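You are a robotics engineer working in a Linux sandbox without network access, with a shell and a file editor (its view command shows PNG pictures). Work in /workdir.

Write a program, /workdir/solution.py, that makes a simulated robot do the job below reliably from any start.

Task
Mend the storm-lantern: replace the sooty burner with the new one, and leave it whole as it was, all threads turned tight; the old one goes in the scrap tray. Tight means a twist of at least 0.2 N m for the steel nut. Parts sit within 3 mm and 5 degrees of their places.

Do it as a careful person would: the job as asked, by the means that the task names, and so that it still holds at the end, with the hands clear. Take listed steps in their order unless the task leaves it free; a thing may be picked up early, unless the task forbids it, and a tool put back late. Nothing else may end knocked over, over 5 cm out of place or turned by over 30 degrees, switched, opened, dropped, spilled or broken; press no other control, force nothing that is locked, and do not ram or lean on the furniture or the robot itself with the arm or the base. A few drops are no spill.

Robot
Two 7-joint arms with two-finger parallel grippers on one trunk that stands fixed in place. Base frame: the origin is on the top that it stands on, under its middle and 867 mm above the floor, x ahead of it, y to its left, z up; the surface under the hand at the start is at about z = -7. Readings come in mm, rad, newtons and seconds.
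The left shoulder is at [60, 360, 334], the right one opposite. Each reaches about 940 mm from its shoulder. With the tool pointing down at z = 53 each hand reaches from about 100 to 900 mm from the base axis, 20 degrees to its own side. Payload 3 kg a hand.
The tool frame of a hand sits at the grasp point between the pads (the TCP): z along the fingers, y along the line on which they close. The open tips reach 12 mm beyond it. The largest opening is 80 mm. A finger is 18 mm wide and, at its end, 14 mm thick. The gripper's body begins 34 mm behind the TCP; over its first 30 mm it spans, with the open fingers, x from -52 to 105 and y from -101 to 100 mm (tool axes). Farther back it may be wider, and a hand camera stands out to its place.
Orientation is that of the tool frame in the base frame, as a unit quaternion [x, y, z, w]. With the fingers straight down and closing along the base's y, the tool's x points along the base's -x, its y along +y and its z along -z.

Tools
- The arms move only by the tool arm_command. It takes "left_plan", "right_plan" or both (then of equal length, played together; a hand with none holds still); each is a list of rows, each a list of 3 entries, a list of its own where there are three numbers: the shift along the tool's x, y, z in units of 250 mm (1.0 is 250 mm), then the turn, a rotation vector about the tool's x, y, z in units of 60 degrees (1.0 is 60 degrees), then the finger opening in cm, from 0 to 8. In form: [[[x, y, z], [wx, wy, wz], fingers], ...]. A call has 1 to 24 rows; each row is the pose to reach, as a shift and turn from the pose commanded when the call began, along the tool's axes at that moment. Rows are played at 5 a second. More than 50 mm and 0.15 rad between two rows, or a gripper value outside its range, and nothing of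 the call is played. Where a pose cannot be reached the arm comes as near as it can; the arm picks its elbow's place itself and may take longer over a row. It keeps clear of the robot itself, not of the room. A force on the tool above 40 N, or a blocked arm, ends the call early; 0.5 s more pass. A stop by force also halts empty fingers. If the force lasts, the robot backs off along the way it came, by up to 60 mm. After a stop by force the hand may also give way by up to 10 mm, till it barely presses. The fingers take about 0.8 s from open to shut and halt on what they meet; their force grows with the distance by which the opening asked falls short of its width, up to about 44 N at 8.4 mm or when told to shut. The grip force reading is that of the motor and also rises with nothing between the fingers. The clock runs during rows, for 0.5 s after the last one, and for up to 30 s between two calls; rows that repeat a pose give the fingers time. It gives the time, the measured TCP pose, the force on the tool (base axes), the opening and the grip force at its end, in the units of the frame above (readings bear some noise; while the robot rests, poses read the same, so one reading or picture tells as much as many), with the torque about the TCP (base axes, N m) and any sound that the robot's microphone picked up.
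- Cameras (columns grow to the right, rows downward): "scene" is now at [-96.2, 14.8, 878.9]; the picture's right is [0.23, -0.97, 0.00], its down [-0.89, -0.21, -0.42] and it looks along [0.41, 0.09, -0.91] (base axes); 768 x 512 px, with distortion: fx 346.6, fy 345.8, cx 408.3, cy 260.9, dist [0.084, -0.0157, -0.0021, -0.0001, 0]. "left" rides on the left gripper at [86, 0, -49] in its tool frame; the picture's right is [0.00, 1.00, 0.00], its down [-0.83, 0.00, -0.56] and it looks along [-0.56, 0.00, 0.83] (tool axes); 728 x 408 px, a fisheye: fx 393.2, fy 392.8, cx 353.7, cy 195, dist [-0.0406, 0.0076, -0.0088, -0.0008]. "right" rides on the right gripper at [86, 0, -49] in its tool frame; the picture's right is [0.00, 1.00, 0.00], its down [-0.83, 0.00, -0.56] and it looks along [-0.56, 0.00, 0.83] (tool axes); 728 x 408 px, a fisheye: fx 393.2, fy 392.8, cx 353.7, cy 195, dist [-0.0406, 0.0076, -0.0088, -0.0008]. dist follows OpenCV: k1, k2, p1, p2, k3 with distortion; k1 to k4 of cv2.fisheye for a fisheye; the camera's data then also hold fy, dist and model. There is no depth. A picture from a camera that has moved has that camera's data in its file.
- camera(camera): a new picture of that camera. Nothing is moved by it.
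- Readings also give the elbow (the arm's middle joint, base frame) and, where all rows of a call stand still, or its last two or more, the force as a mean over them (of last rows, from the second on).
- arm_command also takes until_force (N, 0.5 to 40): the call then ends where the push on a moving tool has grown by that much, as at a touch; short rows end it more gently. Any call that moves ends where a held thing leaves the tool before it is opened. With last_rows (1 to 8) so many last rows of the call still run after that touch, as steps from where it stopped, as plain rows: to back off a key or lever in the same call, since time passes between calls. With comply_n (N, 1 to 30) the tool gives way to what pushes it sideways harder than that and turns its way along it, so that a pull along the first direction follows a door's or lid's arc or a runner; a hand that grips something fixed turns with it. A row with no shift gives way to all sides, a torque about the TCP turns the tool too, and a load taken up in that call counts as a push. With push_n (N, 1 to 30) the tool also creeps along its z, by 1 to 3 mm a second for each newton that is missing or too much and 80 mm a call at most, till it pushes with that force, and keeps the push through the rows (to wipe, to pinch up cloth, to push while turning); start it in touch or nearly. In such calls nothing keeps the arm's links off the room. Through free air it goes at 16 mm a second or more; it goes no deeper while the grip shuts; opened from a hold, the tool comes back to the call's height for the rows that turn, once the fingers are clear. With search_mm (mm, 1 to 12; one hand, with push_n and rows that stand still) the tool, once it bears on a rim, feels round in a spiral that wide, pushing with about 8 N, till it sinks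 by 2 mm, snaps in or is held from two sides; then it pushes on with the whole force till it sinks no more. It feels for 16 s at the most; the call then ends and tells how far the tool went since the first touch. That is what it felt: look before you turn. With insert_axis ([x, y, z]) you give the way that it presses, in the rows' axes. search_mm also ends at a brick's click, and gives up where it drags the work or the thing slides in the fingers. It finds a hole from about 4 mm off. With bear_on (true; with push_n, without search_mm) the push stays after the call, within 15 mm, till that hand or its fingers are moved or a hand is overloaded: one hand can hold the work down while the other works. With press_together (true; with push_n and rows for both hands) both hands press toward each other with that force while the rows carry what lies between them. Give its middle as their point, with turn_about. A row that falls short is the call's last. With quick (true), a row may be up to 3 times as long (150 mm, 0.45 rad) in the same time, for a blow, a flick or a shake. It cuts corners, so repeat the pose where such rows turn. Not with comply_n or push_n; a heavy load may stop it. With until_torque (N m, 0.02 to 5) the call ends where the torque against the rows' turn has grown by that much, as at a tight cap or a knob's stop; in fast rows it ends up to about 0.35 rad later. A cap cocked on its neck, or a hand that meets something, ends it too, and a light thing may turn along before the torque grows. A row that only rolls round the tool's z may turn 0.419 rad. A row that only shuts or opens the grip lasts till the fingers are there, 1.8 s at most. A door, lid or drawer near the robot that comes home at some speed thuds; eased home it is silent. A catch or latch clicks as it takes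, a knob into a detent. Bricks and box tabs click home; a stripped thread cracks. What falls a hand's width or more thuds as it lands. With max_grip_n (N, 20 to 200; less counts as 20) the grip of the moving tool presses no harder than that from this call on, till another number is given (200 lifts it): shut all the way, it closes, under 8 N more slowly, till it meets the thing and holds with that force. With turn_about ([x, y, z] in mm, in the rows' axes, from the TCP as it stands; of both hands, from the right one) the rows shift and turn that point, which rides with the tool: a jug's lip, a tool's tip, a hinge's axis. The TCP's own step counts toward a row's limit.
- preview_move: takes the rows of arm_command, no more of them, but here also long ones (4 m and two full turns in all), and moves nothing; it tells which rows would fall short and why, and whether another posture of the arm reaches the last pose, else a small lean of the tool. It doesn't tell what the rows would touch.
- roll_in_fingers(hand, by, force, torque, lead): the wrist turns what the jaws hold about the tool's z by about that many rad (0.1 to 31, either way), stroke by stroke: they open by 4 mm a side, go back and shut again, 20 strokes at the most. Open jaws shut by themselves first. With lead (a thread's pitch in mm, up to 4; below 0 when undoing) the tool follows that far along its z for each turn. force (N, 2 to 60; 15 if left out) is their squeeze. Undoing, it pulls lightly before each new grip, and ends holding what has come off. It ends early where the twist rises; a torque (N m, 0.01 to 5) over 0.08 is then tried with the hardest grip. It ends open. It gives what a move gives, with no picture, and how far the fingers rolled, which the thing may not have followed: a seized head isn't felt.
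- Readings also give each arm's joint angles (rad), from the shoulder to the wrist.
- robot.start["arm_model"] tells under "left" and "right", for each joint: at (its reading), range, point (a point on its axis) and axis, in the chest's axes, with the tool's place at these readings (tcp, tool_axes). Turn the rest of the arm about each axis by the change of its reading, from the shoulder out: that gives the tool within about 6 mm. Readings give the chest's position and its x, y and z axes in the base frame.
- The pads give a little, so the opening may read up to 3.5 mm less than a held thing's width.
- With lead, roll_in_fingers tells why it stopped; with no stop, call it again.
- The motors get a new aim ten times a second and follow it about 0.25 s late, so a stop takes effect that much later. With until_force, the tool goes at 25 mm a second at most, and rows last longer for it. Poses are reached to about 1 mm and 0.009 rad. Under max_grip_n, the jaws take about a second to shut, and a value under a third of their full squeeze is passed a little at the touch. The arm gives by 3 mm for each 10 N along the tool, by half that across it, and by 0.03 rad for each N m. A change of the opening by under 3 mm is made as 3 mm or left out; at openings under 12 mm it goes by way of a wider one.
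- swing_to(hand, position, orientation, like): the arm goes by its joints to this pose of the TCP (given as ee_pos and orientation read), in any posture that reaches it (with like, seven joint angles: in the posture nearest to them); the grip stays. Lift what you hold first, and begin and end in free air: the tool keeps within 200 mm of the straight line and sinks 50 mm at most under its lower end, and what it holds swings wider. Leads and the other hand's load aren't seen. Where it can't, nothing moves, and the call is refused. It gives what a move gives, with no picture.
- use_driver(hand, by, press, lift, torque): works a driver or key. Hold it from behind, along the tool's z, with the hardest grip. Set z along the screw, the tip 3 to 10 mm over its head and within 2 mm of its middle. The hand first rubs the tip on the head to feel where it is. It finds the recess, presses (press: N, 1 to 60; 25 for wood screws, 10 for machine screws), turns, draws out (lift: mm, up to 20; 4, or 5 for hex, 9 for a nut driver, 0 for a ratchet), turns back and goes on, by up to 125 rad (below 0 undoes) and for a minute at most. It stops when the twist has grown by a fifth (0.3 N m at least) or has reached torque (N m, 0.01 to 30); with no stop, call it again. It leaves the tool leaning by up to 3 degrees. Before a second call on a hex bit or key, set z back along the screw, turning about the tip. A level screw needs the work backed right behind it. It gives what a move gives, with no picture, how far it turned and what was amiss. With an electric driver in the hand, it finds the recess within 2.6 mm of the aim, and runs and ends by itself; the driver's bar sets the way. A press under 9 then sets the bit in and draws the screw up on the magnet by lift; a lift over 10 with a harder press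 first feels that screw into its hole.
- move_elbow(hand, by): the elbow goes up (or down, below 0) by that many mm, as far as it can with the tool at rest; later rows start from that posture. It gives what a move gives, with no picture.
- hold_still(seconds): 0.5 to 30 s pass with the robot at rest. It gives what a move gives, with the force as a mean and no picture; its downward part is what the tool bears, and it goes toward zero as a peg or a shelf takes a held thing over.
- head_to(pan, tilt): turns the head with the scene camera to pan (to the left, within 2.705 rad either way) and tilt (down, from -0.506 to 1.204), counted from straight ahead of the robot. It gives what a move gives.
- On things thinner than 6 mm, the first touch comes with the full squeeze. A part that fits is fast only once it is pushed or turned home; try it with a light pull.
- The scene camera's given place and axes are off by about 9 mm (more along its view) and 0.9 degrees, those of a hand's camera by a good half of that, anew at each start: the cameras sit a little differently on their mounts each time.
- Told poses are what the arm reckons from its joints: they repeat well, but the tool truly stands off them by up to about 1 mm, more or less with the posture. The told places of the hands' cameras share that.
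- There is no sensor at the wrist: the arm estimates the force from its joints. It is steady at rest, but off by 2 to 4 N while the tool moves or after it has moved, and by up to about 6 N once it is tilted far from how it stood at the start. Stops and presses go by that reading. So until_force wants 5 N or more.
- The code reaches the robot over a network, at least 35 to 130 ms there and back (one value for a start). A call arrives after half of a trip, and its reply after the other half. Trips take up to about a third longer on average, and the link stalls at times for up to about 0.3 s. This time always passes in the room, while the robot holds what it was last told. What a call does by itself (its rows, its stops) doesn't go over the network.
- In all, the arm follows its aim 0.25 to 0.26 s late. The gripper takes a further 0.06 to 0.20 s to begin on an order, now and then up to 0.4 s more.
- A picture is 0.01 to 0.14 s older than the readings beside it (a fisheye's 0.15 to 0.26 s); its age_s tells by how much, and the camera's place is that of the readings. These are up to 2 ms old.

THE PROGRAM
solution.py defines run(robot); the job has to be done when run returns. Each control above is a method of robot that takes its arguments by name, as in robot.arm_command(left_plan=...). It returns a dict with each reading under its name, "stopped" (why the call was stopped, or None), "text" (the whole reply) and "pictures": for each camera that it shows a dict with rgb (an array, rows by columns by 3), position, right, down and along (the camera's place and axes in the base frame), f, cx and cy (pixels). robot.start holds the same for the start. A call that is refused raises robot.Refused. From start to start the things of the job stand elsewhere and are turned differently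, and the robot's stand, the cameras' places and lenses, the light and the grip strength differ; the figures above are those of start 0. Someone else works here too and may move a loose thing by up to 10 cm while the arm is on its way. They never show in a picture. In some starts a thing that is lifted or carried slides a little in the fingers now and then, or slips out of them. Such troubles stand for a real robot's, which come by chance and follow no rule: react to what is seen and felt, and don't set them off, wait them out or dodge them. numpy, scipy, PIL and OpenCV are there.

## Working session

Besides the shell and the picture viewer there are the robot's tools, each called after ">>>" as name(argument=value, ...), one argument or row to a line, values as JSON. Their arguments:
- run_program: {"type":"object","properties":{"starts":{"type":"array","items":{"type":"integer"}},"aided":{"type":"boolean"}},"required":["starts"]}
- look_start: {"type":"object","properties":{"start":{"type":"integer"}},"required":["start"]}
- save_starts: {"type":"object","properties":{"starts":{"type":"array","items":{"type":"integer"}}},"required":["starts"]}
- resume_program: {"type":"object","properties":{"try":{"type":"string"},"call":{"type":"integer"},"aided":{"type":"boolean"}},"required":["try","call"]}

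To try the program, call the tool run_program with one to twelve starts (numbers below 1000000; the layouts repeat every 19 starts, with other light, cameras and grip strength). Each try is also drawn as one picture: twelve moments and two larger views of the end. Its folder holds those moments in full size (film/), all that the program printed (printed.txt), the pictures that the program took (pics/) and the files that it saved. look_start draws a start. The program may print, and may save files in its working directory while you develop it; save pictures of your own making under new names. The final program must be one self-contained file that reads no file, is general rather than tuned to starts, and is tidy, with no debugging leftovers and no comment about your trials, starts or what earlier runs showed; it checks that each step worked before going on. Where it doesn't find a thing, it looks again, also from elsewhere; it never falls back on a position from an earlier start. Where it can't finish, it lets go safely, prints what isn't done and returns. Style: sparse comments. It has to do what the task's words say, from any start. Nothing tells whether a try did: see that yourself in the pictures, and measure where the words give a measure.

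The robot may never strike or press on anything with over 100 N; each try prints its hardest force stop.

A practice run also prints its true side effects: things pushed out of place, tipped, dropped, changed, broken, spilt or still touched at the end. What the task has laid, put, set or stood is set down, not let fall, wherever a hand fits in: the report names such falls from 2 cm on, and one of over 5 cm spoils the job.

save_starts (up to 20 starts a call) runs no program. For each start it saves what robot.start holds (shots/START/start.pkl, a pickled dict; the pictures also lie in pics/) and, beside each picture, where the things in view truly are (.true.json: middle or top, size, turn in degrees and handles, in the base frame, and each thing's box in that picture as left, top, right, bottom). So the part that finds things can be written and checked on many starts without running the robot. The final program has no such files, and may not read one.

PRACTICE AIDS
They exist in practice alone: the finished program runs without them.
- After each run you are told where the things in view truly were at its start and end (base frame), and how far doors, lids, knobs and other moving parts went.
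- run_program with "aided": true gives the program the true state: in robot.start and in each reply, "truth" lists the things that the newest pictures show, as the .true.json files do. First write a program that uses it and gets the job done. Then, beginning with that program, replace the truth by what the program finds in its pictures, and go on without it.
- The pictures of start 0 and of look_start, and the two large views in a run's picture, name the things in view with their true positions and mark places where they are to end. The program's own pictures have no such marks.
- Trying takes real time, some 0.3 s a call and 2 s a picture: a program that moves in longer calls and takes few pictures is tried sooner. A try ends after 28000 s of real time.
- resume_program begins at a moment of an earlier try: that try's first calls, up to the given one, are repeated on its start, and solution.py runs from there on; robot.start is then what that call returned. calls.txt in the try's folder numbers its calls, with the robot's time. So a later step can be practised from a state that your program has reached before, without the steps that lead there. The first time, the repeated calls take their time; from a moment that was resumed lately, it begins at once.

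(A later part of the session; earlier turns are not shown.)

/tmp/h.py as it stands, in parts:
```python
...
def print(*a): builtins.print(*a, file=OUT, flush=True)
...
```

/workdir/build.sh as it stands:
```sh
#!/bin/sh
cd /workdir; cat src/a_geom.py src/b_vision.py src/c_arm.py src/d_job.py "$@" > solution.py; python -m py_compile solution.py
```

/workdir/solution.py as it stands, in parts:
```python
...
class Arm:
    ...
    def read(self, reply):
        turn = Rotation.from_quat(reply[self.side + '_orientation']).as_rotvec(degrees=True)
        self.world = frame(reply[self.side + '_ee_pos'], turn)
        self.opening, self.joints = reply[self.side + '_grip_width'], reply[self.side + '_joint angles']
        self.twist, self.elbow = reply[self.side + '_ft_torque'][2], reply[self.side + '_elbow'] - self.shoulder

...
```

```bash
cd /workdir && ./build.sh && wc -l solution.py && awk 'length>120' solution.py | head; grep -n -i -E "truth|debug|hook|open\(|pickle|imwrite|\.save" solution.py | head; python -m pyflakes solution.py 2>/dev/null | head; grep -n "#" solution.py | head -80
```

```text
1698 solution.py
20:STEEP = -.55  # the fingers point down by at least this much
31:# ---------------------------------------------------------------- geometry
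89:# ---------------------------------------------------------------- shapes
142:THREAD = 6  # turns of 1 mm that a nut makes on its post
152:       *[lathe('dark', (3.1, z)) for z in (-.05, 15.05)] * 3]  # the bore counts thrice: it tells the two sides apart
240:    leans = (0,)  # how far off a resting tilt it may be let go
301:# ---------------------------------------------------------------- vision
303:# Weights of the relative step in red, green and blue from outside to inside, and of any step.
308:# Mean and spread of log red/green, log green/blue and log brightness, counted from the table's wood.
313:HUE = (1, -.3, .09)  # this mix of the three cancels the wood's grain
435:    if 'soot' in paint:  # in front of the blue tray
437:    if 'glass' in paint:  # glass only draws the colour behind it a little toward grey
662:            layers.append(above & ~wood_behind(z) & (z < 115 + (beyond / 13) ** 2))  # only low things adjoin the board
664:        solid[heights < 220] |= ((np.abs(beyond - 162) < 12) & (GRID[..., 0] > 300))[::4, ::4]  # glass shows no colour
697:# ---------------------------------------------------------------- arms
699:# The hand as blocks in the tool's frame: middle, half size, corner radius. The first is a finger.
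704:# Points of the hand that keep away from the other arm, and the cost of a pose that barely does.
706:# The wrist and forearm as rows of balls: distance up the forearm, sideways spread, radius.
708:# The robot's two pedestals and its mast.
856:            clear = raised(self.aim, 40)  # the hand dips while the posture changes
934:# ---------------------------------------------------------------- handling
936:SURE = 0.36  # the share of its outline that a thing has to show
937:FARTHEST = 460  # the wrists stay this side of the back of the table, which the looks do not chart
1178:                if part.paint == 'glass' and part.tilt > 45:  # the two ends of the glass are alike
1306:            part.pose = arm.grasp  # the table will right a part that has swivelled
1320:        # A touch that comes early by the same height twice in a row is the table's after all.
1335:# ---------------------------------------------------------------- the job
1337:TIGHT = 0.22  # N m
1619:        for _ in range(angle // 10):  # ends well short of the hood's cap
```

```bash
cd /workdir && sed -n 1,30p solution.py && sed -n 1335,1698p solution.py
```

```text
"""Mend the storm-lantern: open it, swap the sooty burner for the new one, close it tight.

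Lengths are in mm, angles in degrees, poses are 4 x 4 matrices.
"""
from contextlib import suppress
from functools import partial
from itertools import groupby, product
from operator import itemgetter

import cv2
import numpy as np
from numpy.linalg import inv, norm
from scipy.ndimage import binary_erosion, gaussian_filter1d, maximum_filter1d
from scipy.spatial import ConvexHull
from scipy.spatial.distance import cdist
from scipy.spatial.transform import Rotation

UP = np.array([0., 0., 1.])
FIRST = itemgetter(0)
STEEP = -.55  # the fingers point down by at least this much


class Setback(Exception):
    """A step went wrong in a way that another try may put right."""


class Failure(Exception):
    """The job cannot be finished."""


# ---------------------------------------------------------------- the job

TIGHT = 0.22  # N m


class Repair(Handler):
    def __init__(self, robot):
        lantern = self.lantern = Thing('lantern', TANK, 160)
        self.tray, self.nuts = Thing('scrap tray', TRAY), [Nut(lantern, x) for x in POSTS]
        self.hood = Part('hood', HOOD, lantern, (0, 0, 151.5), 26, 16.5, 16.5, 65, 80)
        self.chimney = Part('chimney', CHIMNEY, lantern, (0, 0, 49), 9, 101, 95, 55, 80, squeeze=20, tilts=(0, 90))
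        self.sooty, self.new = (
            Part(name, burner(paint, wick), lantern, (0, 0, 39), 10, 32, 20, 33, 48, tilts=(0, 51, 90, 121))
            for name, paint, wick in (('sooty burner', 'soot', 'soot'), ('new burner', 'brass', 'white')))
        fitted = [*self.nuts, self.hood, self.chimney, self.sooty]
        for part in fitted:
            part.pose, part.base, part.lost = raised(part.seat, -THREAD * (part in self.nuts)), self.lantern, False
        super().__init__(robot, [self.lantern, self.tray, self.new, *fitted])
        self.plans, self.setbacks = {}, (Setback, robot.Refused)

    def steps(self):
        yield 'draw the hands back', self.draw_back
        yield 'find the lantern, the tray and the new burner', self.get_bearings
        yield 'plan where to set things aside', self.allot
        yield 'get the new burner ready', self.prepare
        yield from self.opening()
        yield 'put the sooty burner in the scrap tray', self.scrap
        yield from self.closing()
        for _ in range(2):
            yield 'make sure that the new burner sits in its socket', self.review
        yield 'make sure that the sooty burner is still in the tray', self.scrap

    def opening(self):
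        for nut in self.nuts:
            yield 'undo a nut and set it aside', partial(self.unscrew, nut)
        for part in (self.hood, self.chimney):
            yield f'take the {part.name} off', partial(self.remove, part)
        for nut in self.nuts:
            yield 'pick up a nut that has fallen', partial(self.tidy, nut)

    def closing(self):
        for part in (self.new, self.chimney, self.hood):
            yield f'fit the {part.name}', partial(self.install, part)
        for nut in self.nuts:
            yield 'put a nut on and run it down', partial(self.run_down, nut)
        for nut in self.nuts[::-1]:
            yield 'tighten a nut', partial(self.tighten, nut)

    def attempt(self, step):
        """Repeat a step till it tells that it is done."""
        self.detours.clear()
        for arm in self.arms:
            arm.refused.clear()
        for _ in range(TRIES):
            try:
                for arm in self.arms:
                    arm.recover()
                for thing in self.things:
                    if thing.lost and thing.pose is not None and thing.base not in self.arms:
                        self.locate(thing)
                if step():
                    return
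            except self.setbacks as trouble:
                print(f'Trying again: {trouble}')
        raise Failure('it went wrong too often')

    def draw_back(self):
        for arm in self.arms:
            arm.draw_back()
        return True

    def get_bearings(self):
        views = self.survey()
        for arm in self.arms:
            seat_camera([view for view in views if view.camera is arm.camera])
        self.locate(self.lantern, views)
        self.calibrate()
        for thing in (self.new, self.tray):
            thing.lost = find(views, thing, self.others(thing), self.bench) == 0
        self.bench.chart(views, self.scene, self.lantern)
        for thing in (self.new, self.tray):
            self.locate(thing, views)
        stand = Thing('burner stand', STAND, tilts=(0,))
        if find(views, stand, self.scene, self.bench) > .3 and self.bench.overhang(stand.bulk[:2]) < 0:
            stand.lost = False
            self.things.append(stand)
            self.bench.chart(views, self.scene, self.lantern)
        return True

    def calibrate(self):
        """Find how the cameras sit on the hands, from looks at the lantern from all round."""
        views, free = [], {self.lantern: (9, 9, 9, .01, .01, 9)}
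        for arm in sorted(self.arms, key=lambda arm: arm is not self.active):
            own = list(self.circle(arm, self.lantern.centre))
            views += own
            free[arm.camera] = 4, 4, 4, .6, .6, .6
            for slacks in ((24, 18, 14) + COARSE, COARSE):
                fit(views, free, self.scene, slacks)
            if len(own) < 2 or match(own, self.lantern, self.scene) < SURE:
                raise Setback('the looks at the lantern do not agree')

    def circle(self, arm, target):
        away, middle = unit((target - arm.shoulder) * (1, 1, 0)), bearing(target - arm.shoulder) - 45 * arm.sign
        for turn, pitch in ((0, 25), (-60, 0), (-120, 0), (60, 0), (120, 0)):
            options = [(abs(slant - pitch) / 5 + abs(out) / 60 + rise / 50, arm,
                        backed(hand_pose(target + out * away, middle + turn, slant), 90 + rise))
                       for slant in (0, 25) for out in (0, 50, -50, 100) for rise in (0, 50)]
            _, _, pose = self.choose(options, 80, self.obstacles())
            if pose is not None:
                with suppress(Setback):
                    self.travel(arm, pose)
                    yield arm.snap()

    def allot(self):
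        """Before anything is set aside, book the room that the hands and the hood will need."""
        fitted, hood = [thing for thing in self.things if thing.base is self.lantern], self.hood
        for part, pose in ((self.new, self.new.goal), (self.sooty, raised(self.tray.world, 4))):
            self.book(part, pose, self.grasps(part, pose, fitted))
        best, grasps = (np.inf, hood.world), self.grasps(hood, hood.world, fitted)
        for (arm, *_), (cost, hand) in sorted(grasps.items(), key=lambda item: item[1][0])[:6]:
            extra, pose, _ = self.best_place(hood, arm, inv(hood.world) @ hand, {arm: 0})
            best = min(best, (2 * cost + extra, pose), key=FIRST)
        self.plans[hood] = self.grasps(hood, best[1], fitted)
        self.book(hood, best[1], self.plans[hood])
        return True

    def prepare(self):
        """While the table is still clear, stand the new burner where the hand that will fit it can take it."""
        part = self.new
        onward = self.grasps(part, part.goal, [thing for thing in self.things if thing.base is self.lantern])
        if part.base is None:
            key, hand = self.best_grasp(part, onward)
            if key and (key in onward or not onward or len(self.detours) > 4):
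                self.book(part, part.world, {key: (0, hand)})
                return True
            self.take(part, onward)
        self.set_aside(part, onward)

    def remove(self, part):
        """Set a part aside if it is on the lantern, or has fallen on top of it."""
        under = self.bench.level(part.bulk[:2], self.others(part))
        if part.base is self.lantern or part.base is None and min(under, part.bulk[2]) > self.bench.top + 100:
            self.take(part, self.plans.get(part))
        self.unload()
        return True

    def tidy(self, nut):
        """While the open lantern leaves the hands room, put a fallen nut right side up in a handy place."""
        self.unload()
        if not (nut.lost or nut.dropped or nut.tilt > 25) or nut.fumbles > 3 or len(self.detours) > 5:
            return True
        if not nut.lost:
            self.take(nut)

    def scrap(self):
        part, floor = self.sooty, raised(self.tray.world, 4)
        inside = part.base is None and (np.abs(carry(inv(floor), part.bulk)) < (42, 32, 32)).all()
        if inside and (not part.dropped or part.fumbles > 3):
            return True
        poses = [floor @ part.resting(90, yaw) for yaw in (90, 270) if part.tilt > 25] + [floor]
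        onward = {key: grasp for pose in poses for key, grasp in self.grasps(part, pose).items()}
        if part.base not in self.arms:
            self.take(part, onward)
        options = [(abs(tilt) / 5, part.base, floor @ part.resting(tilt, yaw) @ leaving)
                   for tilt, leaving in part.set_downs(inv(part.pose)) for yaw in range(0, 360, 10)]
        _, _, hand = self.choose(options, part.gap + 4, self.obstacles())
        if hand is None:
            self.set_aside(part, onward)
        else:
            self.set_down(part, hand, self.tray)

    def install(self, part):
        if part.base is self.lantern and not part.dropped:
            return True
        if part.base not in self.arms:
            self.take(part, self.grasps(part, part.goal))
        arm, seat = part.base, part.goal
        options = [(0, arm, turned(seat, spin) @ inv(part.pose)) for spin in range(0, 360, 4 if part.round else 360)]
        _, _, hand = self.choose(options, part.gap, self.obstacles())
        if hand is None or part.lost:
            self.set_aside(part, self.grasps(part, seat))
        else:
            self.insert(part, inv(self.lantern.world) @ hand @ part.pose)

    def insert(self, part, place):
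        """Lower the held part into its place, feeling round a little where it lands too high."""
        def hand(x=0, y=0):
            return self.lantern.world @ place @ frame((x, y, 0)) @ inv(part.pose)

        arm = part.base
        for height in (max(part.depth + 45, self.lantern.top + 15 - place[2, 3]), part.depth + 10):
            self.travel(arm, raised(hand(), height), hand())
            self.watch(arm, self.lantern)
        for offset in ((0, 0), (1.1, 0), (-1.1, 0), (0, 1.1), (0, -1.1), (2.2, 0), (-2.2, 0)):
            home = hand(*offset)
            arm.settle(raised(home, part.depth + 2))
            arm.move(raised(home, 1.5 if part in self.nuts else -1), step=2, until_force=7)
            if arm.world[2, 3] - home[2, 3] < 4.5:
                return self.release(arm, self.lantern)
            arm.move(raised(home, part.depth + 10), step=5)
            self.watch(arm, self.lantern)
        self.set_aside(part)
        raise Setback(f'the {part.name} did not go into its place')

    def stroke(self, nut, short):
        """The longest turn that one grip can give the nut: its angle, the arm, and its clockwise end.
        The fingers have room to open at its ends; all along it if it may be cut short."""
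        points, options = self.obstacles(nut), []
        for pitch, arm in product((0, 20, -15, 30), self.arms):
            if pitch and any(option[0] > (60 if short else 170) for option in options):
                break
            middle = bearing(nut.centre - arm.shoulder) - 45 * arm.sign
            poses = [hand_pose(nut.centre, middle + 4 * k, pitch) for k in range(-37, 38)]
            roomy = [hand_gaps(raised(pose, -3 * short), nut.gap, points).min() > 1.2 for pose in poses]
            free = [self.effort(arm, pose) + self.effort(arm, backed(pose, 36)) < CRAMPED
                    and (wide or not short and hand_gaps(pose, nut.width, points).min() > 1)
                    for pose, wide in zip(poses, roomy)]
            for _, span in groupby(range(len(poses)), free.__getitem__):
                ends = [k for k in span if free[k] and roomy[k]]
                if ends:
                    options.append((4 * (ends[-1] - ends[0]), arm, poses[ends[0]]))
        if short and not any(option[0] > 45 for option in options):
            return self.stroke(nut, False)
        if not any(option[0] > 30 for option in options):
            self.stuck('no hand can turn the nut')
        return max(options, key=lambda option: option[0] * (1.4 if option[1] is self.active else 1))

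    def grip_nut(self, nut, sense, squeeze, short=False):
        """Grip the nut afresh for a turn in that sense; give the arm and the angle that it has room for."""
        angle, arm, hand = self.stroke(nut, short)
        hand = turned(hand, angle * (sense < 0))
        if apart(arm.aim, backed(hand, 36))[0] < 4:
            arm.revolve(arm.polar(hand)[5] - arm.polar(arm.aim)[5])
        self.close_in(arm, nut, hand)
        if not -1 < nut.turns - nut.sunk < 1.8:
            nut.turns = min(nut.sunk + .6, THREAD)
            raise Setback('the nut has not followed its thread')
        arm.grip(nut, squeeze)
        return arm, angle

    @staticmethod
    def turn_nut(arm, nut, angle):
        yaw = arm.polar(arm.world)[5]
        try:
            arm.revolve(angle, angle / 360)
        finally:
            nut.wind((yaw - arm.polar(arm.world)[5]) / 360)

    def leave_nut(self, arm, nut):
        """Open no wider than the hood's cap allows."""
        room = hand_gaps(arm.aim, nut.width, self.obstacles(nut))[0]
        arm.fingers(float(np.clip(nut.width + 2 * room - 3, nut.width + 4, nut.gap)))
        arm.move(backed(arm.aim, 36), step=20 if room > 6 else 4)
        arm.gap = nut.gap

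    def unscrew(self, nut):
        while nut.base is self.lantern and not nut.dropped:
            arm, angle = self.grip_nut(nut, 1, 200 if nut.turns > THREAD - .1 else 30)
            self.turn_nut(arm, nut, angle)
            if nut.turns > -.2:
                self.leave_nut(arm, nut)
            else:
                self.lift(arm, nut)
        return self.remove(nut)

    def run_down(self, nut):
        if nut.base is not self.lantern or nut.dropped:
            nut.turns = 0
            return self.install(nut)
        while nut.turns < THREAD - .15:
            left = 360 * (THREAD - .1 - nut.turns)
            arm, angle = self.grip_nut(nut, -1, 20, short=left < 300)
            if nut.turns < 1.5:
                arm.move(raised(arm.aim, -.6))
            self.turn_nut(arm, nut, -min(angle, left))
            self.leave_nut(arm, nut)
        return True

    def tighten(self, nut):
        """Turn in short steps, pressing the lantern onto the table, till the twist is felt and the nut stalls:
        then its corners pry the fingers apart, or the lantern turns along."""
        arm, angle = self.grip_nut(nut, -1, 200, short=True)
        arm.move(raised(arm.aim, -4))
        idle, stood, felt, pried = arm.twist, self.lantern.pose, 0, 0
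        for _ in range(angle // 10):  # ends well short of the hood's cap
            opening = arm.opening
            arm.revolve(-8, turn=4)
            felt += arm.twist - idle > TIGHT
            pried += max(arm.opening - opening, 0)
            _, self.lantern.pose = max(self.drags([arm.snap()], nut.centre), key=FIRST)
            tight = felt > (0 if pried > .35 else 6) or apart(stood, self.lantern.pose)[1] > 4
            if tight:
                break
        self.leave_nut(arm, nut)
        self.watch(arm, nut)
        return tight and nut.sunk > THREAD - 1.5

    def slacken(self, nut):
        """Break a tightened nut loose, pressing the lantern onto the table so that it does not turn along."""
        nut.turns = THREAD + .1
        arm, angle = self.grip_nut(nut, 1, 200, short=True)
        arm.move(raised(arm.aim, -4))
        self.turn_nut(arm, nut, .7 * angle)
        self.leave_nut(arm, nut)
        return True

    def drags(self, views, pivot):
        """Fits of the lantern, with their matches, from poses in which it has turned along with a nut."""
        lantern, last = self.lantern, self.lantern.pose
        for angle in (0, -4, -8):
            lantern.pose = frame(pivot, UP * angle) @ frame(-pivot) @ last
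            fit(views, {lantern: lantern.spread(3, .1)}, self.scene)
            yield match(views, lantern, self.scene) + angle / 200, lantern.pose

    def review(self):
        """Look at the new burner through the glass; if it has jumped out of its socket, fit it anew."""
        views = []
        for _ in range(3):
            self.new.pose = self.new.seat
            views = self.look_at(self.new, views)
            if not views:
                return True
            self.follow(views[-1:], self.lantern)
            score = track(views[-1:], self.new, self.new.spread(1, 1), self.scene)
            wick = views[-1].project(carry(self.new.world, [[self.new.solids[-1].middle - UP]]))
            if score + sample(likeness(views[-1].tones(), 'steel'), wick).item() / 2 > .42:
                return True
        print('The new burner is out of its socket: opening the lantern again')
        for nut in self.nuts:
            self.attempt(partial(self.slacken, nut))
        for _, step in self.opening():
            self.attempt(step)
        self.lose(self.new)
        for _, step in self.closing():
            self.attempt(step)
        return True

    def finish(self):
        """Put down whatever is still held, if need be right under the hand, and take the hands away."""
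        for _ in range(TRIES):
            with suppress(*self.setbacks):
                for arm in self.arms:
                    arm.recover()
                self.unload()
        for arm in 2 * self.arms:
            with suppress(*self.setbacks):
                if arm.load:
                    arm.move(raised(arm.aim, self.bench.table - arm.load.points[:, 2].min()), step=3, until_force=7)
                    self.release(arm, None)
                self.park(arm)


def run(robot):
    job = Repair(robot)
    steps = list(job.steps())
    try:
        while steps:
            job.attempt(steps[0][1])
            steps.pop(0)
    except Failure as trouble:
        print(f'Stopped: {trouble}')
    finally:
        job.finish()
        print('Not done: ' + '; '.join(name for name, _ in steps) if steps else 'The lantern is mended')
```

```bash
cd /workdir && cp solution.py dev/solution_039.py && python -c "import ast;ast.parse(open('solution.py').read());import solution;print('ok')" && md5sum solution.py
```

```text
ok
6cb1a096ebf924c5c1747a4e11a72915  solution.py
```

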